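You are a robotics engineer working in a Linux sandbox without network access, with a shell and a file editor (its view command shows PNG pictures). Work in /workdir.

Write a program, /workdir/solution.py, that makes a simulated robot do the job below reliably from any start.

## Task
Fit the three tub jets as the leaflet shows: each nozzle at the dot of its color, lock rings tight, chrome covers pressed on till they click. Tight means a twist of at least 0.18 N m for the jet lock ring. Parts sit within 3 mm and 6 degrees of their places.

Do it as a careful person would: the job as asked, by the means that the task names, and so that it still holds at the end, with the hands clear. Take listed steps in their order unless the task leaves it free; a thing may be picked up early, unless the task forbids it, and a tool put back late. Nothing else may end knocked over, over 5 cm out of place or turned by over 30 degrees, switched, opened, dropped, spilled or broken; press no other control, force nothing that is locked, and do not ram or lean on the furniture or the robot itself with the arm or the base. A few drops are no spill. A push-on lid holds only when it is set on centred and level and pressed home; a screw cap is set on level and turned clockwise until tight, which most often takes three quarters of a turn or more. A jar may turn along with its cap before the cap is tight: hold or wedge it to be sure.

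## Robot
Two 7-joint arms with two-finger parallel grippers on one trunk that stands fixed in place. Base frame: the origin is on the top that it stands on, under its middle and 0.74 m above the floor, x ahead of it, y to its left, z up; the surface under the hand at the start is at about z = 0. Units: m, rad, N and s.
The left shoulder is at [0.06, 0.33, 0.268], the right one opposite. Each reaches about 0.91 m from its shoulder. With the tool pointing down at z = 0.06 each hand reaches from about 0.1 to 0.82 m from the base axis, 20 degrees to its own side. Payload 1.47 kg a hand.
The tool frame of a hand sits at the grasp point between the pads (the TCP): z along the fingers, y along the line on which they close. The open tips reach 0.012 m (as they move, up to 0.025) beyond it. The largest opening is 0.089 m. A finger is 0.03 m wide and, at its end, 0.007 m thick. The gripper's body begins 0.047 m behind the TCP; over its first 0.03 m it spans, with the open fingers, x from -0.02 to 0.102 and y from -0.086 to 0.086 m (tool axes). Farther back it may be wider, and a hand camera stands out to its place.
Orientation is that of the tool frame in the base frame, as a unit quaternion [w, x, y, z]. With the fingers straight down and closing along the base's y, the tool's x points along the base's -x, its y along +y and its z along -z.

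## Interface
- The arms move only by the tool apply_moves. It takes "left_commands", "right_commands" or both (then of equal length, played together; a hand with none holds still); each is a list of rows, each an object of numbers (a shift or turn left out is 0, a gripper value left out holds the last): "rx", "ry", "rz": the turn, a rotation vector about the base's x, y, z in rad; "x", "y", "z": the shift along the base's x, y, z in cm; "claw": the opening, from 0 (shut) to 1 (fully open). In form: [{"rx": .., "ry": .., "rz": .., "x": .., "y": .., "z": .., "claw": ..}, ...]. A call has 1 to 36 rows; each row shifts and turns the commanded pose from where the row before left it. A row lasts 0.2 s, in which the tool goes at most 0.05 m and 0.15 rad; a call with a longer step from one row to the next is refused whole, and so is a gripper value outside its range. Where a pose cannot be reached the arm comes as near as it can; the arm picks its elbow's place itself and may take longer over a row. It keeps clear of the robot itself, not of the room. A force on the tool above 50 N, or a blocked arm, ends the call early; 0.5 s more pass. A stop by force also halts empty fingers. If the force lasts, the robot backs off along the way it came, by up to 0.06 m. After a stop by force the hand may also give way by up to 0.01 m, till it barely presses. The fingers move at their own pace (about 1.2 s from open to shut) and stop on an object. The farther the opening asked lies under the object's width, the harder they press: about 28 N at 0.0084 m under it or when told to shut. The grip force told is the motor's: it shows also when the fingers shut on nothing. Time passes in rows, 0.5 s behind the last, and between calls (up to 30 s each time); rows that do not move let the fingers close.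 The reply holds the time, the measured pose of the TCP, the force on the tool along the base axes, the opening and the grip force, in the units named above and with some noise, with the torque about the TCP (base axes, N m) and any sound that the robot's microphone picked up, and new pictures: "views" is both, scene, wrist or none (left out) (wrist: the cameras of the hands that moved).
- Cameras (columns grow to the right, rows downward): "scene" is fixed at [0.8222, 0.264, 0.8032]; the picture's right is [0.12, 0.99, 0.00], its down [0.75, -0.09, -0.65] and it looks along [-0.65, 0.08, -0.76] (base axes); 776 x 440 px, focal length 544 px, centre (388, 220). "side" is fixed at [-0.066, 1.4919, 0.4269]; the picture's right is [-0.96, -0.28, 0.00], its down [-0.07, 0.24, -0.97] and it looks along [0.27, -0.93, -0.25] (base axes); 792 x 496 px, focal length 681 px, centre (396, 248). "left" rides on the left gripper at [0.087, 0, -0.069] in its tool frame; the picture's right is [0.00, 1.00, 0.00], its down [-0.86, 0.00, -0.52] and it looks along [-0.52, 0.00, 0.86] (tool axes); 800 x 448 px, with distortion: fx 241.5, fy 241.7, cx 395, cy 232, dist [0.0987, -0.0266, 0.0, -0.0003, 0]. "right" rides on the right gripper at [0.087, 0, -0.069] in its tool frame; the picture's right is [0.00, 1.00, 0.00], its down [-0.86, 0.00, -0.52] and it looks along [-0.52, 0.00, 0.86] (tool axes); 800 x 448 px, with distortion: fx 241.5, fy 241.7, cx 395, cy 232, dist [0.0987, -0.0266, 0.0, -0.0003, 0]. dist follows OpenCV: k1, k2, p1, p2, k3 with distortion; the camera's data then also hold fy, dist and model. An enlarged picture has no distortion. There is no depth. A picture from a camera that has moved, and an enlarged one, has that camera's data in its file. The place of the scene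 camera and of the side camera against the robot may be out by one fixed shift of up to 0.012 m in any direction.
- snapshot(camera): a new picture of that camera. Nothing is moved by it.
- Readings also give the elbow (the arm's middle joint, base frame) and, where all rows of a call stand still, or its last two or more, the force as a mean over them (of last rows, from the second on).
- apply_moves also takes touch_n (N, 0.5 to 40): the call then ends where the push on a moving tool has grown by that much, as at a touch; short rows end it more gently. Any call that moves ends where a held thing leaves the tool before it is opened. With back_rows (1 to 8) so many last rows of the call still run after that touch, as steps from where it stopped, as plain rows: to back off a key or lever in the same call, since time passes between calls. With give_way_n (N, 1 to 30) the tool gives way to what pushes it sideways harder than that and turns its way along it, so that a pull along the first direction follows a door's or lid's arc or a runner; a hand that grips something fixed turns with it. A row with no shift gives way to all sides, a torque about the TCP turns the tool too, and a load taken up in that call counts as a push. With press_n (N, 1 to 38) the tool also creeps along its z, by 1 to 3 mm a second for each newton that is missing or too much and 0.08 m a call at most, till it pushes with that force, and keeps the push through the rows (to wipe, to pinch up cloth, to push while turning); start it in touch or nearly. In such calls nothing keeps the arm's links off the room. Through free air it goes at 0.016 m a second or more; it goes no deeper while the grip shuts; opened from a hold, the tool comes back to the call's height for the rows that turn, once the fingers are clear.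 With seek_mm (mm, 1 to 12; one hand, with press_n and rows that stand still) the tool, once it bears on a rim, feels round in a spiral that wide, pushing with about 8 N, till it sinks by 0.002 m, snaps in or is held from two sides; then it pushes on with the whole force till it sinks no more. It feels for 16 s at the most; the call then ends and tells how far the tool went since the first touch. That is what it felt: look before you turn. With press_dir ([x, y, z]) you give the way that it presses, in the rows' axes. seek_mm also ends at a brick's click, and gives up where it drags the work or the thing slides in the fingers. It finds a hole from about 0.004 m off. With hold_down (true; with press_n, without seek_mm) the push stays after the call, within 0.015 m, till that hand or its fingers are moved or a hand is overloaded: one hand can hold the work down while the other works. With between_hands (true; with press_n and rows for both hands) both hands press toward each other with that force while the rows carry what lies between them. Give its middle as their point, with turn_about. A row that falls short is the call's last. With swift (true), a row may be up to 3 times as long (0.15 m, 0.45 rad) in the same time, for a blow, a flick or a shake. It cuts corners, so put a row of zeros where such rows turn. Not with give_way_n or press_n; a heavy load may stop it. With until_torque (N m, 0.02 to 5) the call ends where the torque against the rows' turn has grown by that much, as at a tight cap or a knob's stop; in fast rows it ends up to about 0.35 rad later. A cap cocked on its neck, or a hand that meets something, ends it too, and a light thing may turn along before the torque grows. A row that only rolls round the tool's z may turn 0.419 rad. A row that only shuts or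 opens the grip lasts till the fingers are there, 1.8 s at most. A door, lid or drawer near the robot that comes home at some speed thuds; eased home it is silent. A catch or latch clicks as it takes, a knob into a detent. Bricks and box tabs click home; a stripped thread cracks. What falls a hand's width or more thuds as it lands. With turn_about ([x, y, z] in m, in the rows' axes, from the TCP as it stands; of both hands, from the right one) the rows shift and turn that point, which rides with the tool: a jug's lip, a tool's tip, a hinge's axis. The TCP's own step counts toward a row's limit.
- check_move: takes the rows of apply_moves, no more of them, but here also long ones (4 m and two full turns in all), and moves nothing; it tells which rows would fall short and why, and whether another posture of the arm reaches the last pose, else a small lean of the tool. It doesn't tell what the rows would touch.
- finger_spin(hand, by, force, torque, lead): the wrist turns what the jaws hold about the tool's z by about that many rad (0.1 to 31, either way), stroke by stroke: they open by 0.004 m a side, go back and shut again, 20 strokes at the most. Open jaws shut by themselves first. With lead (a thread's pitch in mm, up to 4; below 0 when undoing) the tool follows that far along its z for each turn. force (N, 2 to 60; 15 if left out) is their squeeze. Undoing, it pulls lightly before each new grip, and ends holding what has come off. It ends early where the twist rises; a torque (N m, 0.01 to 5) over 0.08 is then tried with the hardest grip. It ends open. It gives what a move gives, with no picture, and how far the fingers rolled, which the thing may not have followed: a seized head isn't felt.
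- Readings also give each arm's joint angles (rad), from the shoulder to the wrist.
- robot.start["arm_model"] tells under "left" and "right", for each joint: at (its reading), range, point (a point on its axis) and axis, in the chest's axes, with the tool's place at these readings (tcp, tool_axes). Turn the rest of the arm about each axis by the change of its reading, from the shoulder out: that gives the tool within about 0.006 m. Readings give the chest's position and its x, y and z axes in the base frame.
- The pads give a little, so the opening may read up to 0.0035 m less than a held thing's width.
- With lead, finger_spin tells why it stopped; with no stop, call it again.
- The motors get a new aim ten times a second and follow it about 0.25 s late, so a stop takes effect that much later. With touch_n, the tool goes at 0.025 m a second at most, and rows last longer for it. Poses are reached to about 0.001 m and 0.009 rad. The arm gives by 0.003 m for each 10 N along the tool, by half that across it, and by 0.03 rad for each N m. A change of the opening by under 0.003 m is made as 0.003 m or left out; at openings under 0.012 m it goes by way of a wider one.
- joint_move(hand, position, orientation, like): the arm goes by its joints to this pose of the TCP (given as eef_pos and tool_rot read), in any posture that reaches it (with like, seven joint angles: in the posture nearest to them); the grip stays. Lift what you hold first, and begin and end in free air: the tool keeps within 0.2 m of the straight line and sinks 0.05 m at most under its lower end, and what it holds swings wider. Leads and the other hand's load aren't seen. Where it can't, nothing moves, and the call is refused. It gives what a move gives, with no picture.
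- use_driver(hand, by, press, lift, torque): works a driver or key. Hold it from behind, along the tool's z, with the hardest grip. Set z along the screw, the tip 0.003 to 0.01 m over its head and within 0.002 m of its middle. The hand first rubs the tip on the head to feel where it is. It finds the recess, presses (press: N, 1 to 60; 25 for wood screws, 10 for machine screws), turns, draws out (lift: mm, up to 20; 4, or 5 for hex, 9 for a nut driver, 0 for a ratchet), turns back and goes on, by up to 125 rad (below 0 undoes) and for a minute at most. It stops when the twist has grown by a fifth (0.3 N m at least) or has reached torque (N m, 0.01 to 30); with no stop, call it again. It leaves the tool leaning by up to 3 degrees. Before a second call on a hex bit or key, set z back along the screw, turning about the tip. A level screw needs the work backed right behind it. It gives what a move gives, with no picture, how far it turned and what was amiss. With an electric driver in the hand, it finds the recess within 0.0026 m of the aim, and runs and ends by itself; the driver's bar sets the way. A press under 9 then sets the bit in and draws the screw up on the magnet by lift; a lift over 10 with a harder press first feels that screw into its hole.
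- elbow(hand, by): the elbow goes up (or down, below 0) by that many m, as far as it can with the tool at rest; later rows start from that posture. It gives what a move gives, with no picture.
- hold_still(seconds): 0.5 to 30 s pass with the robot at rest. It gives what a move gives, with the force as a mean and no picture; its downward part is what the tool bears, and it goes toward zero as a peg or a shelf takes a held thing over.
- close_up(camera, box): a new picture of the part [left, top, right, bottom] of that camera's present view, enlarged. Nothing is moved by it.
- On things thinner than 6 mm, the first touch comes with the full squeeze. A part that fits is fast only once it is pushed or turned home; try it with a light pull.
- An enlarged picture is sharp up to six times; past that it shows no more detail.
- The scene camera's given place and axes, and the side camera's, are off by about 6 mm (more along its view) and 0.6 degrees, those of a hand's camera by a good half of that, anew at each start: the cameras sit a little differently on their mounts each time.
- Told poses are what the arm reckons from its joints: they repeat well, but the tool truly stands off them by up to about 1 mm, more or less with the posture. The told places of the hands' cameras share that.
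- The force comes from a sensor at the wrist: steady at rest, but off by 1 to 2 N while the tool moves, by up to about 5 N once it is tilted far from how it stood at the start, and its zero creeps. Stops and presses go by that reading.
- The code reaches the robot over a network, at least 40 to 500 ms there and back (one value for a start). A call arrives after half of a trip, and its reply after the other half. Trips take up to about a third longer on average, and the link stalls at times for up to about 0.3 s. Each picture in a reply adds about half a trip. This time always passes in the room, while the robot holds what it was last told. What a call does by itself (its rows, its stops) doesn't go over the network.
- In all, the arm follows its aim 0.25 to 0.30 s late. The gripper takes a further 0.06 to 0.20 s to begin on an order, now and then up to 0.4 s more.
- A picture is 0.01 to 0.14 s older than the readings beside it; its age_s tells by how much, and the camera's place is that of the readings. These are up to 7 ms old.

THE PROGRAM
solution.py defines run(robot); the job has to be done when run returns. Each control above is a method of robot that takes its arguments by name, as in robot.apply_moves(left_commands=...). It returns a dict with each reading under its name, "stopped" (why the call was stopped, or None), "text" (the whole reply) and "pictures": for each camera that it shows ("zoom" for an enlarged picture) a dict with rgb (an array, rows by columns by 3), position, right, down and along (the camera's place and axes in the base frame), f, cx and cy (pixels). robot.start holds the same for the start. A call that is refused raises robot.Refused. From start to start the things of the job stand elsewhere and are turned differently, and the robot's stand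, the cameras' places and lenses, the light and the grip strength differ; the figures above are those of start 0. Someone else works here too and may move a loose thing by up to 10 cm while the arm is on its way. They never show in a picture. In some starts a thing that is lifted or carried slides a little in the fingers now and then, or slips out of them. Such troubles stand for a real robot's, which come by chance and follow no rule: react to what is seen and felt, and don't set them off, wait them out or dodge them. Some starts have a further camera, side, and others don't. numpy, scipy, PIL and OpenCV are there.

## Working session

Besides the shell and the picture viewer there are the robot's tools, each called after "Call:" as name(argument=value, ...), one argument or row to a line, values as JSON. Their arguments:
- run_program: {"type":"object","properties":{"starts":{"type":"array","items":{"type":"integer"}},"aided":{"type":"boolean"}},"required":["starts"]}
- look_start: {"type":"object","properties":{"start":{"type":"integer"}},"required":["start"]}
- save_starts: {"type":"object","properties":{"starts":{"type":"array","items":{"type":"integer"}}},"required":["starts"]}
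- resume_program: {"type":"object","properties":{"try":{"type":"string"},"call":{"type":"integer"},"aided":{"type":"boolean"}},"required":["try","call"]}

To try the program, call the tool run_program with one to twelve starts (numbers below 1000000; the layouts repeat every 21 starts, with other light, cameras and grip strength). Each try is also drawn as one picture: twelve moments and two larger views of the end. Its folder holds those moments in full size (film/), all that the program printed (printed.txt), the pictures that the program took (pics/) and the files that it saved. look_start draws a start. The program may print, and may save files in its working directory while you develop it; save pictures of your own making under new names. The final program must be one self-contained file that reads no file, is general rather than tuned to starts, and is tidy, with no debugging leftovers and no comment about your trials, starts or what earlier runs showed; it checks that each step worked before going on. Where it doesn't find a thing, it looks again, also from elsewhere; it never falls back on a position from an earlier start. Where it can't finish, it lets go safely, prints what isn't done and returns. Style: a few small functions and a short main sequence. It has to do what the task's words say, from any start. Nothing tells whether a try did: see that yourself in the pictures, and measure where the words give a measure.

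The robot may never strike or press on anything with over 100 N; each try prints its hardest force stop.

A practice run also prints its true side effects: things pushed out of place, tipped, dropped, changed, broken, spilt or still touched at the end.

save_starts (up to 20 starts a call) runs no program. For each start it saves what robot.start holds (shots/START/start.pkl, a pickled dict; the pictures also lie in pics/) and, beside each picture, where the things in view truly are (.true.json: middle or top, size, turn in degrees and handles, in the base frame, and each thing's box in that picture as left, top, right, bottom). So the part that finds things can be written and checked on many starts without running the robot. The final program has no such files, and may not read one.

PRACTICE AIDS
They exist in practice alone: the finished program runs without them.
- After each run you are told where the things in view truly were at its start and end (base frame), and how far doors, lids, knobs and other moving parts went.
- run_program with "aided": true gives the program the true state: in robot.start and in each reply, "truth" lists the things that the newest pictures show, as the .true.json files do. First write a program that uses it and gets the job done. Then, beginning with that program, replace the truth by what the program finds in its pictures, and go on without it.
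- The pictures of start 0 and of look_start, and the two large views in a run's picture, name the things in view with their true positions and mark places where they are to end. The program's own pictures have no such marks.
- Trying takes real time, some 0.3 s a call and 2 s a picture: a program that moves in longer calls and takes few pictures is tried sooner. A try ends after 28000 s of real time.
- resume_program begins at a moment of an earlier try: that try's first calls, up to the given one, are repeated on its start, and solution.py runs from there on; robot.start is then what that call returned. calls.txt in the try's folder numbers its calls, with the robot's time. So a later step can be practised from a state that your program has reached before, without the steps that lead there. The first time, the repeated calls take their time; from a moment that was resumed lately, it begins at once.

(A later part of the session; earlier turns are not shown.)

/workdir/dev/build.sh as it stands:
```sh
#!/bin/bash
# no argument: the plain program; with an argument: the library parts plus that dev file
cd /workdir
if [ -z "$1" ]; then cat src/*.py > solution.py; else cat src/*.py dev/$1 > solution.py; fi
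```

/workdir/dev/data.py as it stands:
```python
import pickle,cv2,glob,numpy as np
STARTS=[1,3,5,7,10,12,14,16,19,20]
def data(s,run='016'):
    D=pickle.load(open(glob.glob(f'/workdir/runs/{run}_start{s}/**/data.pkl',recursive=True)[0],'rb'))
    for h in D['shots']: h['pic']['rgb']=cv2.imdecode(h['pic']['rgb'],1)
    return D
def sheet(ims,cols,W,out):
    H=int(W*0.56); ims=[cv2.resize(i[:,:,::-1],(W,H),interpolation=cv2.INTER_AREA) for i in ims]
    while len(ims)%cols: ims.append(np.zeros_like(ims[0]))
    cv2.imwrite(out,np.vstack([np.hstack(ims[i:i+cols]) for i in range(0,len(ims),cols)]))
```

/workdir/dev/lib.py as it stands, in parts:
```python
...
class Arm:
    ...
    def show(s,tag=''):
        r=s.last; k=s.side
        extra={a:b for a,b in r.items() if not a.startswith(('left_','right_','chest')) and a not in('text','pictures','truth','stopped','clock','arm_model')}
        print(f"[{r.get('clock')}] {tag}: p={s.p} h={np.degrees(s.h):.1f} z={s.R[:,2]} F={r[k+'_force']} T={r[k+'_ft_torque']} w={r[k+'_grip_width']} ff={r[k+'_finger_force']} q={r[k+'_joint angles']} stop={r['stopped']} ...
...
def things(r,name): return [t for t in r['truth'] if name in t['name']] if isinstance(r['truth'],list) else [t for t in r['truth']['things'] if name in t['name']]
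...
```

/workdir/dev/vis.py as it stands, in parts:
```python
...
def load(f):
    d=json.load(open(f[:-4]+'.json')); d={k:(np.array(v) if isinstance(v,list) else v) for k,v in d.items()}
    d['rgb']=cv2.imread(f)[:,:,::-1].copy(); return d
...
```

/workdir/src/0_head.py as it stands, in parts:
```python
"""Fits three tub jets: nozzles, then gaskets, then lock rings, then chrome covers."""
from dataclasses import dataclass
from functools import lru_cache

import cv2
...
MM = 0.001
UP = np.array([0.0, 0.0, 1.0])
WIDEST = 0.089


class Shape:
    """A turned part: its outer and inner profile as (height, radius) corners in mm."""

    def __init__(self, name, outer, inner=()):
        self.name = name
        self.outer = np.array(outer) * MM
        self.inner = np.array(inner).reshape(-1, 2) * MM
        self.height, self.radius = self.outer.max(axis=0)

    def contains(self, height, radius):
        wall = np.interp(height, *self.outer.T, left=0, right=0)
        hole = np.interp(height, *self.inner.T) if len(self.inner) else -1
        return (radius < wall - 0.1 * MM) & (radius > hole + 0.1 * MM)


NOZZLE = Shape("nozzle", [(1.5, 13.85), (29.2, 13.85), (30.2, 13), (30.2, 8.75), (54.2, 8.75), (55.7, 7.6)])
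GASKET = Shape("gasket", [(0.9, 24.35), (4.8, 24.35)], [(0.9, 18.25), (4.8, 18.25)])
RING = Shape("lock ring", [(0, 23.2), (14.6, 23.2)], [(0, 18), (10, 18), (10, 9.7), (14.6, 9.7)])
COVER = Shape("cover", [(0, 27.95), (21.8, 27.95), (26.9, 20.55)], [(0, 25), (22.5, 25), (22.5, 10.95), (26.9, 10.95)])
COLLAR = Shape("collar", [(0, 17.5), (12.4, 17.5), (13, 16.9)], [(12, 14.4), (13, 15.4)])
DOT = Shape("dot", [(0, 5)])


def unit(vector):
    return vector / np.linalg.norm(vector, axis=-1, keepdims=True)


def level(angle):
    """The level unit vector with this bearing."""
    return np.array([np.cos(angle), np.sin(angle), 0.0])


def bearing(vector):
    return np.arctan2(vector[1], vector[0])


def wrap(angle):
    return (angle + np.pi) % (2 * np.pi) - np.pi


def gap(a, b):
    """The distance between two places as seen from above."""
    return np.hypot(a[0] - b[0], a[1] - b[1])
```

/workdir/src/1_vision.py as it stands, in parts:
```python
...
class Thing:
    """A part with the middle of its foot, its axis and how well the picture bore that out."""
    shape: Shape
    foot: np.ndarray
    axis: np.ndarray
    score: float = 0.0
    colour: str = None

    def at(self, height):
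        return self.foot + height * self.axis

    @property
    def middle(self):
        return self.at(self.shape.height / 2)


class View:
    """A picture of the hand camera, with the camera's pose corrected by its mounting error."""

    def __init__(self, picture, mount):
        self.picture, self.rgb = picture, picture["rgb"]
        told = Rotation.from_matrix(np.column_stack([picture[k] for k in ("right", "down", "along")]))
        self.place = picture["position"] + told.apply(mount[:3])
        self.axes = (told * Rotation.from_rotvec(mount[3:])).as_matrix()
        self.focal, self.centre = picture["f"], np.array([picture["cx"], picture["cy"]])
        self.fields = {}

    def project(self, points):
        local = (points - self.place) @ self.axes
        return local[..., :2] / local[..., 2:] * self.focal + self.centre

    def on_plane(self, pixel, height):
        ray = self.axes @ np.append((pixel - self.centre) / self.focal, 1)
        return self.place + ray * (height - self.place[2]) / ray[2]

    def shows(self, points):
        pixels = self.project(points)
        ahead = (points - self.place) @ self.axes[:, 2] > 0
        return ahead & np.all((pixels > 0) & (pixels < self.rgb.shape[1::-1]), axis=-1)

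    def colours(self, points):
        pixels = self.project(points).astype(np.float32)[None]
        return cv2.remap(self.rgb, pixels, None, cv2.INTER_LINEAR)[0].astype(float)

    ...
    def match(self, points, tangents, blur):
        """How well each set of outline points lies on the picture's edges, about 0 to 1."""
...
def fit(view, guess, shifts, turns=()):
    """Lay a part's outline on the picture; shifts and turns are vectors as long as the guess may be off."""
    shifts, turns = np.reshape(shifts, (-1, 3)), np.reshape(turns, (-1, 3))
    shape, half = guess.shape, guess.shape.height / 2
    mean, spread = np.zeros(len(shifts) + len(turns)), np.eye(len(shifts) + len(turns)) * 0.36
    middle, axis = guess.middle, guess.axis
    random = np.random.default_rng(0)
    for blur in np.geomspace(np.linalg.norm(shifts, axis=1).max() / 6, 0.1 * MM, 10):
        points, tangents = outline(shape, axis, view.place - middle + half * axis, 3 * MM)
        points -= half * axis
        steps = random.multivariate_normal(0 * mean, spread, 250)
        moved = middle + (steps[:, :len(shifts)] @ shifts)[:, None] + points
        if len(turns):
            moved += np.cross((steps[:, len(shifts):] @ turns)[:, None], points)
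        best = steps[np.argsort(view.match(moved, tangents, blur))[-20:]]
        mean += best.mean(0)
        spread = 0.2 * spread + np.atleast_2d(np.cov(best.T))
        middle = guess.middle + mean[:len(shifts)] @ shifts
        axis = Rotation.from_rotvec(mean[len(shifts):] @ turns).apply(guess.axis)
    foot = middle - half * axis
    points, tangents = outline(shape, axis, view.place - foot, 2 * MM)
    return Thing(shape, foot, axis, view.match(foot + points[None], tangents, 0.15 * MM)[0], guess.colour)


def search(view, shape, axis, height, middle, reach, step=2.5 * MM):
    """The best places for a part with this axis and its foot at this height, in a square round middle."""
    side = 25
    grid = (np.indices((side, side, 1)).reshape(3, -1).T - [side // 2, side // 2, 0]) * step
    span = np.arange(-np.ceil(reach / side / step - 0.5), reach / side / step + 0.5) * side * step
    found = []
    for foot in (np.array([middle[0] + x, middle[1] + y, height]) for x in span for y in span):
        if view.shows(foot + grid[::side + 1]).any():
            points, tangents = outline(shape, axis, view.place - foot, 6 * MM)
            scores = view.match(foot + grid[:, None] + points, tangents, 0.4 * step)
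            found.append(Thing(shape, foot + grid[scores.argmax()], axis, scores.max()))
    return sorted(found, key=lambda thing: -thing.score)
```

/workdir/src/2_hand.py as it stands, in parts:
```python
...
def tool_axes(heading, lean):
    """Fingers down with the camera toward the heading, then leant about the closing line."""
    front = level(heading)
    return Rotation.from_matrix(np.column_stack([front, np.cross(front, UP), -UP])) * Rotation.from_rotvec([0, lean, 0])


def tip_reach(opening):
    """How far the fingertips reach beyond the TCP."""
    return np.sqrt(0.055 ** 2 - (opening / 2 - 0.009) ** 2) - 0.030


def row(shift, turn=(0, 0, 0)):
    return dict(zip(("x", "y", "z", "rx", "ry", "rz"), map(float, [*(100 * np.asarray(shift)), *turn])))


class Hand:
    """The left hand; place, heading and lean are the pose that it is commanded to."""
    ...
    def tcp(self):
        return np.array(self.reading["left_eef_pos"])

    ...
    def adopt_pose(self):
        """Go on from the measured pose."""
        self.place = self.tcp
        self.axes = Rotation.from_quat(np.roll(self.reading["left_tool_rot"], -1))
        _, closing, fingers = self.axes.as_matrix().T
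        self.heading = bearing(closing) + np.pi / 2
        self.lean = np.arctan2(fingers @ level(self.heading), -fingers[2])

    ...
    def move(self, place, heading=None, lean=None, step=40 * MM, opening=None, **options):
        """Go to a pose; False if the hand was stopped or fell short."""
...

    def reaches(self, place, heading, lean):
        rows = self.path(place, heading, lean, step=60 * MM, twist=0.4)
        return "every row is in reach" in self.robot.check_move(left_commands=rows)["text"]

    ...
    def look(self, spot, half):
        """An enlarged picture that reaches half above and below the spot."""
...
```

```bash
cd /workdir && python - <<'E'
s=open('src/0_head.py').read()
a=s.index('class Shape'); b=s.index('def unit')
new='''class Shape:
    """A turned part: outer and inner profile as (height, radius) corners in mm, and the score that proves it."""

    def __init__(self, name, sure, outer, inner=()):
        self.name, self.sure = name, sure
        self.outer = np.array(outer) * MM
        self.inner = np.array(inner).reshape(-1, 2) * MM
        self.height, self.radius = self.outer.max(axis=0)

    def contains(self, height, radius):
        wall = np.interp(height, *self.outer.T, left=0, right=0)
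        hole = np.interp(height, *self.inner.T) if len(self.inner) else -1
        return (radius < wall - 0.1 * MM) & (radius > hole + 0.1 * MM)


NOZZLE = Shape("nozzle", 0.36, [(1.5, 13.85), (29.2, 13.85), (30.2, 13), (30.2, 8.75), (54.2, 8.75), (55.7, 7.6)])
GASKET = Shape("gasket", 0.46, [(0.9, 24.35), (4.8, 24.35)], [(0.9, 18.25), (4.8, 18.25)])
RING = Shape("lock ring", 0.52, [(0, 23.2), (14.6, 23.2)], [(0, 18), (10, 18), (10, 9.7), (14.6, 9.7)])
COVER = Shape("cover", 0.33, [(0, 27.95), (21.8, 27.95), (26.9, 20.55)],
              [(0, 25), (22.5, 25), (22.5, 10.95), (26.9, 10.95)])
COLLAR = Shape("collar", 0.15, [(0, 17.5), (12.4, 17.5), (13, 16.9)], [(12, 14.4), (13, 15.4)])
DOT = Shape("dot", 0.5, [(0, 5)])

# Heights above the table: of the kit's surfaces, and of each part's foot once it is home.
BOARD, BAR, PANEL, JET_TOP = 7 * MM, 14 * MM, 57 * MM, 95 * MM
HOME = {COLLAR: PANEL, NOZZLE: 39 * MM, GASKET: PANEL, RING: 61.5 * MM, COVER: 57.5 * MM}
PITCH = 0.1                      # from socket to socket
PANEL_HALF = (0.058, 0.162)      # across and along the row of sockets
LEAFLET = (0.248, 0.22, 0.48)    # how far beyond the sockets it stands, its half width, its lean

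# How a part is held: the opening to come with, the one to ask for, its width, and where the tips end on it.
Grip = namedtuple("Grip", "open shut width edge")
GRIP = {NOZZLE: Grip(0.036, 0.0, 0.018, 33 * MM), GASKET: Grip(0.058, 0.034, 0.034, -4.5 * MM),
        RING: Grip(0.058, 0.0, 0.046, 2.5 * MM), COVER: Grip(0.069, 0.0, 0.057, 3 * MM)}
WIDEST, FINGER = 0.089, 0.015    # the largest opening, half a finger's width
TRAVEL = 0.19                    # a height at which the hand and its load pass over everything


'''
s=s[:a]+new+s[b:]
s=s.replace('WIDEST = 0.089\n','').replace('from dataclasses import dataclass\nfrom functools import lru_cache\n','from collections import namedtuple\nfrom dataclasses import dataclass, replace\nfrom itertools import permutations\n')
s=s.replace('UP = np.array([0.0, 0.0, 1.0])','FLAT, UP = np.eye(3)[:2], np.eye(3)[2]')
open('src/0_head.py','w').write(s)
s=open('src/1_vision.py').read()
s=s.replace('''    colour: str = None

''','''    colour: str = None
    bar: float = None

''').replace('''        return self.at(self.shape.height / 2)
''','''        return self.at(self.shape.height / 2)

    @property
    def upright(self):
        return self.axis[2] > 0.9

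    @property
    def certainty(self):
        return self.score / self.shape.sure

    @property
    def extent(self):
        """How far it reaches from its middle, sideways and upward."""
        half, radius = self.shape.height / 2, self.shape.radius
        return (radius, half) if abs(self.axis[2]) > 0.7 else (np.hypot(radius, half), radius)
''').replace("return Thing(shape, foot, axis, view.match(foot + points[None], tangents, 0.15 * MM)[0], guess.colour)","return replace(guess, foot=foot, axis=axis, score=view.match(foot + points[None], tangents, 0.15 * MM)[0])")
s=s.replace("step=2.5 * MM","step=2 * MM")
s+='''
def colour_at(view, points):
    red, _, blue = np.median(view.colours(points), axis=0) + 5
    return "blue" if blue > 1.5 * red else "yellow" if blue < 0.64 * red else "grey"


def bar_under(view, gasket):
    """The bearing of the wooden bar that shows through a gasket."""
    angles = np.linspace(0, 2 * np.pi, 48, endpoint=False)
    red, _, blue = view.colours(gasket.foot + 12 * MM * np.array([level(a) for a in angles])).T
    return np.angle((red - blue) @ np.exp(2j * angles)) / 2

'''
open('src/1_vision.py','w').write(s)
E
cat > src/3_room.py <<'E'

# ---------------------------------------------------------------- what is where

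def hand_points(opening):
    """Points on the hand's surface in the tool frame: fingers, links, housing, camera and motor box."""
    tip, inner = tip_reach(opening), opening / 2
    finger = [(0, 0), (0, 0.007), (0.012, 0.012), (0.025, 0.012), (0.038, 0.012), (0.046, 0.021), (0.061, 0.034)]
    points = [(x, inner + out, tip - back) for back, out in finger for x in (-FINGER, 0, FINGER)]
    points += [(x, inner + 0.042, z) for x in (-0.02, 0.02) for z in (-0.05, -0.08)]
    points += [(x, y, z) for x, z in ((0.104, -0.047), (0.112, -0.08), (0.07, -0.06), (-0.066, -0.07), (-0.066, -0.11))
               for y in (0, 0.024)]
    return np.vstack([points, np.array(points) * [1, -1, 1]])


def rests(shape, fallen):
    """The ways a part can lie: its axis and the height of its foot above the surface."""
    if not fallen:
        return [(UP, BAR - BOARD if shape is GASKET else 0)]
    if shape is GASKET:
        return [(UP, 0)]
    return [(level(angle), shape.radius) for angle in np.arange(24) * np.pi / 12]


class Room:
    """The sockets by colour, each as the topmost thing that marks it, and the loose parts."""

    def __init__(self, hand):
        self.hand, self.jets, self.things, self.leaflet = hand, {}, [], None

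    def panel_frame(self):
        """The panel's middle, and the level directions across it (away from the arm) and along it."""
        feet = np.array([jet.foot for jet in self.jets.values()]) * [1, 1, 0]
        middle = feet.mean(0)
        along = np.linalg.svd(feet - middle)[2][0]
        across = np.cross(along, UP)
        return middle, np.array([across * np.sign(across @ (middle - self.hand.base)), along])

    def beyond_panel(self, points):
        middle, axes = self.panel_frame()
        return (abs((points - middle) @ axes.T) - PANEL_HALF).max(axis=-1)

    def before_leaflet(self, points):
        (middle, axes), (distance, half, lean) = self.leaflet, LEAFLET
        across, along = np.moveaxis((points - middle) @ axes.T, -1, 0)
        return np.maximum((distance - across) * np.cos(lean) + points[..., 2] * np.sin(lean), abs(along) - half)

    def clearance(self, place, heading, lean, opening, apart_from):
        """The least distance between the hand at this pose and all that stands around."""
        points = place + tool_axes(heading, lean).apply(hand_points(opening))
        posts = [(jet.foot, COVER.radius, JET_TOP) for jet in self.jets.values()]
        posts += [(thing.middle, thing.extent[0], thing.middle[2] + thing.extent[1])
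                  for thing in self.things if thing is not apart_from]
        distances = [np.maximum(gap(points.T, spot) - radius, points[:, 2] - top) for spot, radius, top in posts]
        distances += [np.maximum(self.beyond_panel(points), points[:, 2] - PANEL), self.before_leaflet(points)]
        return np.min(distances)

    def overview(self, spot, height=0.23):
        """A wide picture from above the spot."""
        hand = self.hand
        heading = bearing(spot - hand.base)
        hand.rise()
        hand.move(hand.base + max(gap(spot, hand.base) - 0.02, 0.18) * level(heading) + height * UP, heading, 0)
        return hand.look(spot * [1, 1, 0], height / 2)

    def tour(self, wide=False):
        """Overviews of the table in front of the arm; the wide tour looks from other places and farther out."""
        stops = [(0.21, 0), (0.21, 75), (0.45, 80), (0.45, 27), (0.45, -27), (0.23, -60)]
        if wide:
            stops = [(0.2, -40), (0.2, 40), (0.2, 110), (0.42, 110), (0.62, 95), (0.62, 55), (0.36, 55), (0.36, 0),
                     (0.4, -55), (0.62, -50)]
        for distance, angle in stops:
            yield self.overview(self.hand.base + distance * level(np.radians(angle)), 0.28)

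    def sockets_in(self, view):
        """The three sockets in a row, by the colour of the dot beside each; empty if they don't all show."""
        found = []
        for shape in {jet.shape for jet in self.jets.values()} or {COLLAR}:
            guesses = search(view, shape, UP, HOME[shape], view.place, 0.35)[:9]
            found += [fit(view, guess, [*FLAT * 2 * MM, unit(view.place - guess.foot) * 8 * MM]) for guess in guesses]
        for trio in permutations(sorted(found, key=lambda thing: -thing.certainty), 3):
            first, middle, last = (jet.foot for jet in trio)
            if abs(gap(first, last) - 2 * PITCH) < 12 * MM and gap(middle, (first + last) / 2) < 6 * MM:
                jets = {}
                for jet in trio:
                    dots = search(view, DOT, UP, PANEL, jet.foot, 0.055, MM)
                    for dot in [d for d in dots if d.certainty > 1 and 0.03 < gap(d.foot, jet.foot) < 0.058][:1]:
                        jets[colour_at(view, dot.foot[None])] = replace(jet, foot=np.append(jet.foot[:2], HOME[jet.shape]))
                if len(jets) == 3:
                    return jets
        return {}

    def find_panel(self):
        for wide in (False, True):
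            for view in self.tour(wide):
                if jets := self.sockets_in(view):
                    self.jets = jets
                    self.leaflet = self.leaflet or self.panel_frame()
                    return True
        return False

    def scan(self, view, fallen=()):
        """Note the loose parts that a picture shows; the shapes in fallen are also sought lying."""
        def clear_view(thing):
            through = view.on_plane(view.project(thing.middle), PANEL)
            rim = thing.middle + np.vstack([FLAT, -FLAT]) * thing.shape.radius
            return self.beyond_panel(through) > 0 and self.before_leaflet(thing.foot) > 0 and view.shows(rim).all()

        poses = [(shape, *rest) for shape in GRIP for rest in rests(shape, False)]
        poses += [(shape, *rest) for shape in fallen for rest in rests(shape, True)]
        guesses = [guess for shape, axis, lift in poses
                   for guess in search(view, shape, axis, BOARD + lift, view.place, 0.35, (2 if axis[2] else 3) * MM)[:8]]
        found = []
        for guess in sorted(guesses, key=lambda guess: -guess.certainty)[:60]:
            if guess.certainty > 0.7 and clear_view(guess) and all(gap(guess.middle, t.middle) > 0.026 for t in found):
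                thing = examine(view, guess, 2 * MM)
                found += [thing] if thing.certainty > 1 else []
        self.things = found + [old for old in self.things if all(gap(old.middle, new.middle) > 0.026 for new in found)]

    def known(self, shape, colour):
        alike = [thing for thing in self.things if thing.shape is shape and thing.colour in (None, colour)]
        return max(alike, key=lambda thing: (thing.upright, -gap(thing.foot, self.jets[colour].foot)), default=None)

    def find(self, shape, colour):
        """A loose part of this shape for this jet; where none is known, look round for one."""
        for wide in (False, True):
            if not self.known(shape, colour):
                for view in self.tour(wide):
                    self.scan(view, [shape])
                    if self.known(shape, colour):
                        break
        return self.known(shape, colour)


def examine(view, guess, slack):
    """Fit a loose part, and read a nozzle's colour or the bar that a gasket lies on."""
    shifts = [*FLAT * slack, unit(view.place - guess.middle) * 10 * MM]
    thing = fit(view, guess, shifts, [] if abs(guess.axis[2]) > 0.7 else UP * 0.15)
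    if thing.shape is NOZZLE:
        thing.colour = colour_at(view, thing.at(np.linspace(8, 42, 9)[:, None] * MM))
    if thing.shape is GASKET:
        thing.bar = bar_under(view, thing)
    return thing


def calibrate(hand, room):
    """Find how the camera sits on the hand, from one socket seen at several headings and heights."""
    socket = min(room.jets.values(), key=lambda jet: abs(gap(jet.foot, hand.base) - 0.22))
    out, rim = bearing(socket.foot - hand.base), 12 * MM
    sights = []
    for turn, ahead, height in ((0, 0.03, 0.22), (1.6, -0.04, 0.2), (1.6, 0, 0.125), (0, 0, 0.125), (-1.6, 0, 0.125),
                                (-1.6, -0.04, 0.2)):
        hand.move(socket.foot * [1, 1, 0] + ahead * level(out + turn) + height * UP, out + turn, 0)
        view = hand.look(socket.at(rim), 0.045)
        guess = search(view, COLLAR, UP, PANEL, socket.foot, 0.025)[0]
        seen = fit(view, guess, [*FLAT * 3 * MM, unit(view.place - guess.foot) * 12 * MM])
        if seen.certainty > 1:
            sights.append((view.picture, view.project(seen.at(rim))))

    def misfit(unknown):
        mount, place = unknown[:6], unknown[6:]
        misses = [View(picture, mount).on_plane(pixel, PANEL + rim)[:2] - place for picture, pixel in sights]
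        return np.append(np.ravel(misses) / (0.2 * MM), mount / (5 * MM))

    best = least_squares(misfit, [*np.zeros(6), *socket.foot[:2]], x_scale=MM, loss="soft_l1")
    hand.mount = best.x[:6]
    return len(sights) >= 5 and abs(best.fun[:-6]).max() < 4

E
python - <<'E'
s=open('/workdir/src/2_hand.py').read()
s=s.replace('''    def reaches(''','''    def rise(self, height=TRAVEL):
        """Go straight up to this height, if below it."""
        return self.place[2] > height - MM or self.move(np.append(self.place[:2], height))

    def reaches(''')
open('/workdir/src/2_hand.py','w').write(s)
E
cat > src/4_pick.py <<'E'

# ---------------------------------------------------------------- picking

def grip_place(thing, heading, lean):
    """Where the TCP belongs so that the fingers hold the part as deep as they can."""
    grip = GRIP[thing.shape]
    if thing.upright:
        tips = thing.at(grip.edge + FINGER * abs(np.sin(lean)))
    else:
        tips = thing.at(grip.edge - MM + FINGER * np.cos(lean))
        tips = tips + UP * (2.5 * MM + FINGER * abs(np.sin(lean)) - thing.shape.radius)
    return tips - tool_axes(heading, lean).apply(UP) * tip_reach(grip.width)


def best_grip(hand, room, thing, choices, needed=-np.inf):
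    """Of these headings and leans, the roomiest and plainest that the arm can reach the thing with."""
    rated = []
    for heading, lean in choices:
        place = grip_place(thing, heading, lean)
        wrist = abs(wrap(heading - bearing(place - hand.base)))
        room_left = room.clearance(place, heading, lean, GRIP[thing.shape].open, thing)
        if wrist < 2.5 and room_left > needed:
            rated.append((wrist + 12 * abs(lean) - min(room_left, 12 * MM) / MM, heading, lean))
    return next(((heading, lean) for _, heading, lean in sorted(rated)
                 if hand.reaches(grip_place(thing, heading, lean), heading, lean)), None)


def upright_choices(thing):
    headings = np.arange(36) * np.pi / 18
    if thing.bar is not None and thing.foot[2] > BAR - 3 * MM:
        headings = [thing.bar + half + turn for half in (0, np.pi) for turn in (0, -0.3, 0.3)]
    return [(heading, lean) for heading in headings for lean in (0, -0.3, 0.3)]


def take(hand, room, thing, heading, lean):
    """Look closely, go down and close on the thing; its place then, or None if it is gone or was missed."""
    grip = GRIP[thing.shape]
    above = thing.middle[2] + thing.extent[1] + 0.055
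    place = grip_place(thing, heading, lean)
    hand.move(np.append(place[:2], TRAVEL), heading, lean, opening=grip.open)
    hand.move(np.append(place[:2], above), touch_n=None)
    seen = examine(hand.look(thing.middle, 0.045), thing, 8 * MM)
    room.things.remove(thing)
    if seen.certainty < 1 or seen.colour != thing.colour:
        return None
    heading += wrap(bearing(seen.axis) - bearing(thing.axis)) * (not seen.upright)
    place = grip_place(seen, heading, lean)
    hand.move(np.append(place[:2], above - 0.02), heading)
    hand.move(place, step=5 * MM, touch_n=5)
    if hand.tcp[2] < place[2] + 2 * MM:
        hand.grip(grip.shut)
        if abs(hand.opening - grip.width) < 4 * MM:
            return seen
        hand.grip(grip.open)
    return None


def put_down(hand, thing, heading, lean):
    """Set the held part down as this thing, and let go."""
    place = grip_place(thing, heading, lean)
    if hand.rise() and hand.move(np.append(place[:2], TRAVEL), heading, lean) and hand.move(place + 0.02 * UP):
        hand.move(place - 3 * MM * UP, step=3 * MM, touch_n=3)
    hand.grip(GRIP[thing.shape].open)


def pick(hand, room, shape, colour):
    """Find a part and lift it upright; returns it as it stood, or None."""
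    for _ in range(8):
        thing = room.find(shape, colour)
        if thing is None:
            return None
        hand.rise()
        if not thing.upright:
            stand_up(hand, room, thing)
        elif choice := best_grip(hand, room, thing, upright_choices(thing)):
            taken = take(hand, room, thing, *choice)
            if taken and hand.rise():
                return taken
        else:
            return None
        room.scan(room.overview(thing.middle), [shape])
    return None


def stand_up(hand, room, thing):
    pass

E
cat > src/5_fit.py <<'E'

# ---------------------------------------------------------------- fitting

def over(hand, jet, height, back=0.0, lean=0.0, opening=None):
    """Bring the TCP over a socket, or so far short of it; the hand stands aslant to spare the elbow."""
    heading = bearing(jet.foot - hand.base) + 1.0
    spot = jet.foot * [1, 1, 0] - back * level(heading)
    if gap(spot, hand.place) > 0.045 and not (hand.rise() and hand.move(spot + TRAVEL * UP, heading, lean)):
        return False
    return hand.move(spot + height * UP, heading, lean, opening=opening)


def sight(view, jet):
    """Bring a socket's place up to date from a close picture; False if it isn't there."""
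    seen = fit(view, jet, FLAT * 4 * MM)
    if seen.score < 0.15:
        return False
    jet.foot = seen.foot
    return True


def in_hand(hand, view, shape):
    """From the TCP to the foot of the held part, or None if it doesn't show."""
    across, closing, _ = hand.axes.as_matrix().T
    held = Thing(shape, np.zeros(3), UP)
    held.foot = hand.tcp - grip_place(held, hand.heading, hand.lean)
    seen = fit(view, held, [across * 7 * MM, closing * 1.5 * MM, UP * 8 * MM], closing * 0.1)
    return seen.foot - hand.tcp if seen.score > 0.22 else None


def lower(hand, jet, offset, start, end, force):
    """Lower the held part on the socket's axis till it touches; the height that its foot got to."""
    spot = jet.foot * [1, 1, 0] - offset
    if hand.move(spot + max(start * UP[2], hand.place[2] + offset[2]) * UP) and hand.move(spot + start * UP, step=0.02):
        hand.move(spot + end * UP, step=3 * MM, touch_n=force)
    return hand.tcp[2] + offset[2]


def set_on(hand, jet, shape):
    """Set a rigid part that is held into or onto the socket."""
    rest = {NOZZLE: HOME[NOZZLE], RING: HOME[RING] + 6 * MM, COVER: HOME[COVER] + 4 * MM}[shape]
    tall = grip_place(Thing(shape, np.zeros(3), UP), 0, hand.lean)[2]
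    for _ in range(4):
        if not over(hand, jet, JET_TOP + 0.02 + tall, back=0.035, lean=hand.lean):
            return False
        view = hand.look(jet.at(0.035) - 0.008 * level(hand.heading), 0.07)
        offset = in_hand(hand, view, shape)
        if offset is None or not sight(view, jet):
            return False
        mouth = PANEL + COLLAR.height if shape is NOZZLE else JET_TOP - shape.height + 5 * MM
        if lower(hand, jet, offset, max(mouth, PANEL + 0.02) + 8 * MM, rest - 3 * MM, 3) < rest + 8 * MM:
            return True
        hand.rise(JET_TOP + 0.02 + tall)
    return False


def slip_on(hand, jet, shape):
    """Thread the held gasket over the nozzle's stem, centre it there and push it onto the collar."""
    tall = grip_place(Thing(GASKET, np.zeros(3), UP), 0, hand.lean)[2]
    if not (over(hand, jet, JET_TOP + 0.02 + tall, back=0.035, lean=hand.lean)
            and sight(hand.look(jet.at(0.013), 0.04), jet) and over(hand, jet, JET_TOP + 0.02 + tall, lean=hand.lean)):
        return False
    hand.move(hand.place - 0.03 * UP, step=5 * MM, touch_n=5)
    hand.grip(GRIP[GASKET].shut)
    offset = in_hand(hand, hand.look(hand.place - tall * UP, 0.04), GASKET)
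    if offset is not None:
        lower(hand, jet, offset, PANEL + COLLAR.height + 3 * MM, PANEL + 3 * MM, 8)
    return offset is not None


def part_on(hand, jet, shape, height):
    """The part of this shape that sits on the socket with its foot at about this height, or None."""
    over(hand, jet, JET_TOP + 0.04, back=0.01)
    view = hand.look(jet.foot * [1, 1, 0] + (height + shape.height / 2) * UP, 0.045)
    seen = fit(view, Thing(shape, np.append(jet.foot[:2], height), UP), [*FLAT * 3 * MM, UP * 6 * MM], FLAT * 0.08)
    return seen if seen.score > 0.2 else None


def press(hand, jet, opening, height, force):
    """Press with the fingertips on both sides of the stem, down to this height; the height they got to."""
    reach = tip_reach(opening)
    over(hand, jet, JET_TOP + 0.04, opening=opening)
    hand.grip(opening)
    over(hand, jet, height + reach + 0.016)
    hand.move(jet.foot * [1, 1, 0] + (height + reach - 0.02) * UP, step=2 * MM, touch_n=force)
    return hand.tcp[2] - reach


def seat_nozzle(hand, jet):
    seen = part_on(hand, jet, NOZZLE, HOME[NOZZLE])
    return seen is not None


def seat_gasket(hand, jet):
    top = PANEL + GASKET.height
    return any(abs(press(hand, jet, 0.038, top, force) - top) < 1.5 * MM for force in (15, 25))


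def screw_ring(hand, jet):
    seen = part_on(hand, jet, RING, HOME[RING] + 6 * MM)
    if seen is None:
        return False
    over(hand, jet, grip_place(seen, 0, 0)[2])
    for _ in range(3):
        hand.reading = hand.robot.finger_spin(hand="left", by=28, force=20, torque=0.25, lead=2)
        hand.adopt_pose()
        if "torque" in (hand.reading["stopped"] or ""):
            break
    hand.rise(JET_TOP + 0.04)
    seen = part_on(hand, jet, RING, HOME[RING])
    jet.shape, jet.foot = RING, np.append(jet.foot[:2], HOME[RING])
    return seen is not None


def click_cover(hand, jet):
    top = HOME[COVER] + COVER.height
    done = any(press(hand, jet, 0.023, top, force) < top + 1.5 * MM for force in (30, 40))
    hand.rise(JET_TOP + 0.04)
    part_on(hand, jet, COVER, HOME[COVER])
    return done


def mount(hand, room, colour, shape, place, fasten):
    """Fetch one part, put it on its socket and fasten it."""
    for _ in range(4):
        taken = pick(hand, room, shape, colour)
        if taken is None:
            return False
        jet = room.jets[colour]
        placed = place(hand, jet, shape)
        hand.grip(GRIP[shape].open)
        hand.rise(JET_TOP + 0.04)
        if placed and fasten(hand, jet):
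            return True
    return False


def run(robot):
    parked = np.array([0.3, -0.3, 0.36]) - robot.start["right_eef_pos"]
    robot.apply_moves(right_commands=[row(parked / 12)] * 12)
    hand = Hand(robot)
    room = Room(hand)
    if not (room.find_panel() and calibrate(hand, room) and room.find_panel()):
        print("no panel")
        return
    for view in room.tour():
        room.scan(view, [NOZZLE])
    for shape, place, fasten in ((NOZZLE, set_on, seat_nozzle), (GASKET, slip_on, seat_gasket),
                                 (RING, set_on, screw_ring), (COVER, set_on, click_cover)):
        for colour in room.jets:
            if not mount(hand, room, colour, shape, place, fasten):
                print("not done:", colour, shape.name)
                return
    hand.rise(0.25)
E
sed -i 's/, touch_n=None)/)/' src/4_pick.py
cat > dev/log.py <<'E'


# ======== development logging
import time as _time, pickle as _pickle
np.set_printoptions(precision=4, suppress=True, linewidth=200)
_L=[]; _P=[]; _S={'clock':0,'truth':None,'n':0,'pic':0,'depth':0}
def _log(s): _L.append(f"{_S['n']:3d} [{_S['clock']:6.1f}] {'  '*_S['depth']}{s}"); open('log.txt','w').write('\n'.join(_L)+'\n')
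def _fmt(x):
    if isinstance(x,Thing): return f"<{x.shape.name} {x.colour or ''} {np.round(x.foot*1000,1)} ax={np.round(x.axis,2)} s={x.score:.2f}{'' if x.bar is None else ' bar=%.2f'%x.bar}>"
    if isinstance(x,Shape): return x.name
    if isinstance(x,np.ndarray): return str(np.round(x*1000,1))
    if isinstance(x,float): return f'{x:.4f}'
    if isinstance(x,(tuple,list)): return '('+', '.join(map(_fmt,x))+')' if len(x)<8 else '..'
    if isinstance(x,dict): return '{'+', '.join(f'{k}:{_fmt(v)}' for k,v in x.items())+'}'
    if isinstance(x,(Hand,Room,View)) or callable(x): return ''
    return str(x)
class _Robot:
    def __init__(s,r): s._r=r; s.start=r.start; s.Refused=r.Refused
    def __getattr__(s,name):
        f=getattr(s._r,name)
        def call(**kw):
            r=f(**kw); _S['n']+=1; _S['clock']=r.get('clock',_S['clock'])
            if r.get('truth'): _S['truth']=r['truth']
            ex={a:b for a,b in r.items() if not a.startswith(('left','right','chest','stopped')) and a not in('text','pictures','truth','clock','arm_model')}
            if name=='close_up': _log(f"picture {_S['n']}")
            elif name=='check_move': pass
            elif r['stopped'] or ex or name!='apply_moves' or 'touch_n' in kw or len(kw.get('left_commands',[]))==1:
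                _log(f"{name} {kw.get('touch_n','')} p={np.array(r['left_eef_pos'])*1000} w={r['left_grip_width']} ff={r['left_finger_force']} F={r['left_force']} Tz={r['left_ft_torque'][2]} {(r['stopped'] or '')[:110]} {ex or ''}")
            return r
        return call
def _wrap(f,name,quiet=False,nest=True):
    def g(*a,**k):
        args=' '.join(filter(None,map(_fmt,a)))
        if nest: _log(f'{name} {args}'); _S['depth']+=1
        try: r=f(*a,**k)
        finally:
            if nest: _S['depth']-=1
        if not (quiet and r): _log(f"{name} -> {_fmt(r)}" if nest else f"{name} {args if quiet else ''} -> {_fmt(r)}")
        return r
    return g
def _fit(f):
    def g(view,guess,*a):
        r=f(view,guess,*a)
        if not _S.get('scan'):
            t=[q for q in (_S['truth'] or []) if r.shape.name in q['name'] and np.linalg.norm(q['centre']-r.middle)<0.02]
            _log(f"fit {_fmt(r)} moved {_fmt(r.foot-guess.foot)}"+(f" err {_fmt(r.middle-t[0]['centre'])} tilt {t[0]['tilt']}" if t else ''))
        return r
    return g
def _quiet(f,name):
    def g(self,*a,**k):
        _S['scan']=1; t=_time.process_time(); old=list(self.things); r=f(self,*a,**k); _S['scan']=0
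        _log(f"{name} {_time.process_time()-t:.1f}s "+(_fmt(r) if r is not None else ' '.join(_fmt(x) for x in self.things if x not in old))); return r
    return g
fit=_fit(fit); Room.scan=_quiet(Room.scan,'scan'); Room.sockets_in=_quiet(Room.sockets_in,'sockets'); Hand.move=_wrap(Hand.move,'MOVE',True,False)
for _n in 'best_grip in_hand lower'.split(): globals()[_n]=_wrap(globals()[_n],_n,False,False)
for _n in 'calibrate take put_down stand_up set_on slip_on seat_nozzle seat_gasket screw_ring click_cover press mount'.split():
    if _n in globals(): globals()[_n]=_wrap(globals()[_n],_n)
_cal=calibrate
def calibrate(hand,room):
    r=_cal(hand,room); _log(f'camera mount {hand.mount.tolist()}'); return r
_run=run
def run(robot):
    _run(_Robot(robot)); _log(f'end cpu {_time.process_time():.0f}')
E
dev/build.sh log.py && python -c "import solution" && cd dev && cat > t1.py <<'E'
from env import *
M=pickle.load(open('mounts.pkl','rb'))
class H: base=np.array([0.06,0.33,0])
for s in (1,16,19):
    D=data(s); R=Room(H)
    h=[h for h in D['shots'] if h['tag']=='calib'][0]; t=time.time(); R.jets=R.sockets_in(View(h['pic'],np.zeros(6))); print({k:v.foot for k,v in R.jets.items()},time.time()-t); R.leaflet=R.panel_frame()
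    for h in [h for h in D['shots'] if h['tag'].startswith('over')]:
        t=time.time(); R.things=[]; R.scan(View(h['pic'],M[s][0]),[NOZZLE]); print(round(time.time()-t,1),[(x.shape.name,x.colour,np.round(x.foot*1000).tolist(),round(x.axis[2]),x.score.round(2)) for x in R.things])
E
python t1.py | sed 's/np.float64//g'
```

```text
{} 0.2752187252044678Traceback (most recent call last):
  File "/workdir/dev/t1.py", line 6, in <module>
    h=[h for h in D['shots'] if h['tag']=='calib'][0]; t=time.time(); R.jets=R.sockets_in(View(h['pic'],np.zeros(6))); print({k:v.foot for k,v in R.jets.items()},time.time()-t); R.leaflet=R.panel_frame()
                                                                                                                                                                                            ~~~~~~~~~~~~~^^
  File "/workdir/src/3_room.py", line 32, in panel_frame
    feet = np.array([jet.foot for jet in self.jets.values()]) * [1, 1, 0]
           ~~~~~~~~~~~~~~~~~~~~~~~~~~~~~~~~~~~~~~~~~~~~~~~~~~~^~~~~~~~~~~
ValueError: operands could not be broadcast together with shapes (0,) (3,) 
```

```bash
cd /workdir/dev && cat > t2.py <<'E'
from env import *
for s in (1,16,19):
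    D=data(s)
    for h in [h for h in D['shots'] if h['tag'] in('calib','survey0')][:2]:
        v=View(h['pic'],np.zeros(6)); g=search(v,COLLAR,UP,PANEL,v.place,0.35)[:9]
        f=[fit(v,x,[*FLAT*2*MM,unit(v.place-x.foot)*8*MM]) for x in g]
        print(s,h['tag'],[(np.round(y.foot*1000).astype(int).tolist(),float(x.score.round(2)),float(y.score.round(2))) for x,y in zip(g,f)])
E
python t2.py
```

```text
1 survey0 [([399, 418, 29], 0.39, 0.31), ([362, 481, 52], 0.35, 0.27), ([247, 455, 40], 0.31, 0.32), ([243, 243, 27], 0.31, 0.33), ([245, 350, 34], 0.3, 0.35), ([367, 209, 66], 0.3, 0.25), ([424, 26, 43], 0.3, 0.25), ([382, 301, 71], 0.3, 0.27), ([232, 169, 72], 0.29, 0.28)]
1 calib [([249, 350, 40], 0.42, 0.19), ([250, 240, 39], 0.4, 0.22), ([251, 456, 44], 0.36, 0.19), ([208, 358, 50], 0.18, 0.1), ([213, 327, 45], 0.17, 0.08), ([147, 466, 42], 0.15, 0.1), ([157, 332, 65], 0.14, 0.08), ([226, 264, 63], 0.14, 0.09), ([200, 488, 47], 0.13, 0.05)]
16 survey0 [([247, 240, 39], 0.38, 0.41), ([247, 347, 38], 0.37, 0.41), ([432, 417, 30], 0.37, 0.3), ([245, 452, 35], 0.33, 0.37), ([424, 489, 68], 0.32, 0.25), ([272, 78, 76], 0.31, 0.29), ([397, 589, 36], 0.31, 0.27), ([410, 207, 81], 0.31, 0.25), ([232, 147, 68], 0.3, 0.29)]
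16 calib [([257, 245, 65], 0.75, 0.51), ([257, 345, 64], 0.74, 0.49), ([256, 445, 64], 0.68, 0.48), ([222, 354, 59], 0.15, 0.08), ([216, 319, 53], 0.14, 0.07), ([221, 441, 57], 0.14, 0.08), ([188, 207, 18], 0.13, 0.09), ([226, 259, 67], 0.12, 0.09), ([132, 329, 29], 0.12, 0.06)]
19 survey0 [([257, 359, 71], 0.38, 0.38), ([255, 262, 73], 0.37, 0.36), ([246, 461, 33], 0.36, 0.4), ([388, 410, 24], 0.36, 0.29), ([247, 355, 35], 0.34, 0.4), ([246, 462, 33], 0.34, 0.4), ([247, 252, 40], 0.34, 0.38), ([394, 481, 40], 0.34, 0.27), ([410, 80, 57], 0.32, 0.27)]
19 calib [([254, 355, 55], 0.89, 0.53), ([253, 254, 56], 0.79, 0.52), ([254, 455, 55], 0.78, 0.51), ([166, 480, 50], 0.22, 0.14), ([223, 269, 58], 0.17, 0.09), ([206, 363, 47], 0.16, 0.1), ([148, 341, 50], 0.16, 0.08), ([218, 466, 48], 0.14, 0.08), ([166, 480, 50], 0.14, 0.14)]
```

```bash
cd /workdir && python - <<'E'
s=open('src/1_vision.py').read()
s=s.replace("steps = random.multivariate_normal(0 * mean, spread, 250)","steps = np.clip(random.multivariate_normal(mean, spread, 250), -1.2, 1.2) - mean")
open('src/1_vision.py','w').write(s)
s=open('src/3_room.py').read()
s=s.replace("[fit(view, guess, [*FLAT * 2 * MM, unit(view.place - guess.foot) * 8 * MM]) for guess in guesses]","[fit(view, guess, FLAT * 2 * MM) for guess in guesses]")
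open('src/3_room.py','w').write(s)
E
dev/build.sh log.py; cd dev; python t1.py | sed 's/np.float64//g'
```

```text
{'grey': array([0.2554, 0.2476, 0.057 ]), 'yellow': array([0.255 , 0.3492, 0.057 ]), 'blue': array([0.2552, 0.4511, 0.057 ])} 0.2870023250579834
1.2 [('nozzle', 'blue', [325.0, 674.0, 7.0], 1, (0.57)), ('nozzle', 'grey', [276.0, 546.0, 6.0], 1, (0.54))]
1.4 [('cover', None, [393.0, 301.0, 8.0], 1, (0.55)), ('lock ring', None, [403.0, 430.0, 9.0], 1, (0.76)), ('lock ring', None, [362.0, 504.0, 10.0], 1, (0.7)), ('lock ring', None, [433.0, 602.0, 9.0], 1, (0.55))]
1.4 [('cover', None, [393.0, 301.0, 8.0], 1, (0.61)), ('cover', None, [366.0, 205.0, 8.0], 1, (0.51)), ('lock ring', None, [404.0, 430.0, 8.0], 1, (0.79)), ('gasket', None, [303.0, 136.0, 15.0], 1, (0.66))]
1.3 [('cover', None, [349.0, 269.0, 7.0], 1, (0.53)), ('cover', None, [365.0, 199.0, 7.0], 1, (0.58)), ('gasket', None, [213.0, 135.0, 15.0], 1, (0.61)), ('gasket', None, [303.0, 135.0, 16.0], 1, (0.55)), ('gasket', None, [258.0, 50.0, 15.0], 1, (0.62))]
{'grey': array([0.2546, 0.2417, 0.057 ]), 'yellow': array([0.2545, 0.3455, 0.057 ]), 'blue': array([0.2551, 0.4488, 0.057 ])} 0.27855396270751953
1.3 [('nozzle', 'blue', [210.0, 766.0, -1.0], 1, (0.53)), ('nozzle', 'grey', [326.0, 595.0, 6.0], 1, (0.56))]
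1.3 [('lock ring', None, [435.0, 524.0, 8.0], 1, (0.79)), ('lock ring', None, [403.0, 600.0, 9.0], 1, (0.75)), ('nozzle', 'grey', [325.0, 594.0, 7.0], 1, (0.51))]
1.4 [('cover', None, [415.0, 199.0, 8.0], 1, (0.51)), ('cover', None, [404.0, 70.0, 7.0], 1, (0.47)), ('gasket', None, [303.0, 135.0, 15.0], 1, (0.59))]
1.2 [('gasket', None, [303.0, 135.0, 14.0], 1, (0.58)), ('gasket', None, [213.0, 135.0, 15.0], 1, (0.59)), ('gasket', None, [259.0, 51.0, 15.0], 1, (0.6))]
{'grey': array([0.2538, 0.2551, 0.057 ]), 'yellow': array([0.2541, 0.3547, 0.057 ]), 'blue': array([0.2546, 0.454 , 0.057 ])} 0.2768278121948242
1.4 [('nozzle', 'grey', [308.0, 602.0, 7.0], 1, (0.62)), ('nozzle', 'blue', [274.0, 725.0, 13.0], 0, (0.6))]
1.4 [('lock ring', None, [394.0, 415.0, 8.0], 1, (0.79)), ('lock ring', None, [397.0, 497.0, 9.0], 1, (0.8)), ('lock ring', None, [406.0, 573.0, 9.0], 1, (0.76)), ('nozzle', 'grey', [308.0, 602.0, 7.0], 1, (0.41))]
1.5 [('cover', None, [443.0, 279.0, 8.0], 1, (0.59)), ('cover', None, [403.0, 190.0, 7.0], 1, (0.59)), ('cover', None, [414.0, 60.0, 8.0], 1, (0.52)), ('gasket', None, [303.0, 135.0, 13.0], 1, (0.6))]
1.4 [('gasket', None, [258.0, 50.0, 14.0], 1, (0.58)), ('gasket', None, [213.0, 135.0, 13.0], 1, (0.57)), ('gasket', None, [303.0, 135.0, 14.0], 1, (0.56))]
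```

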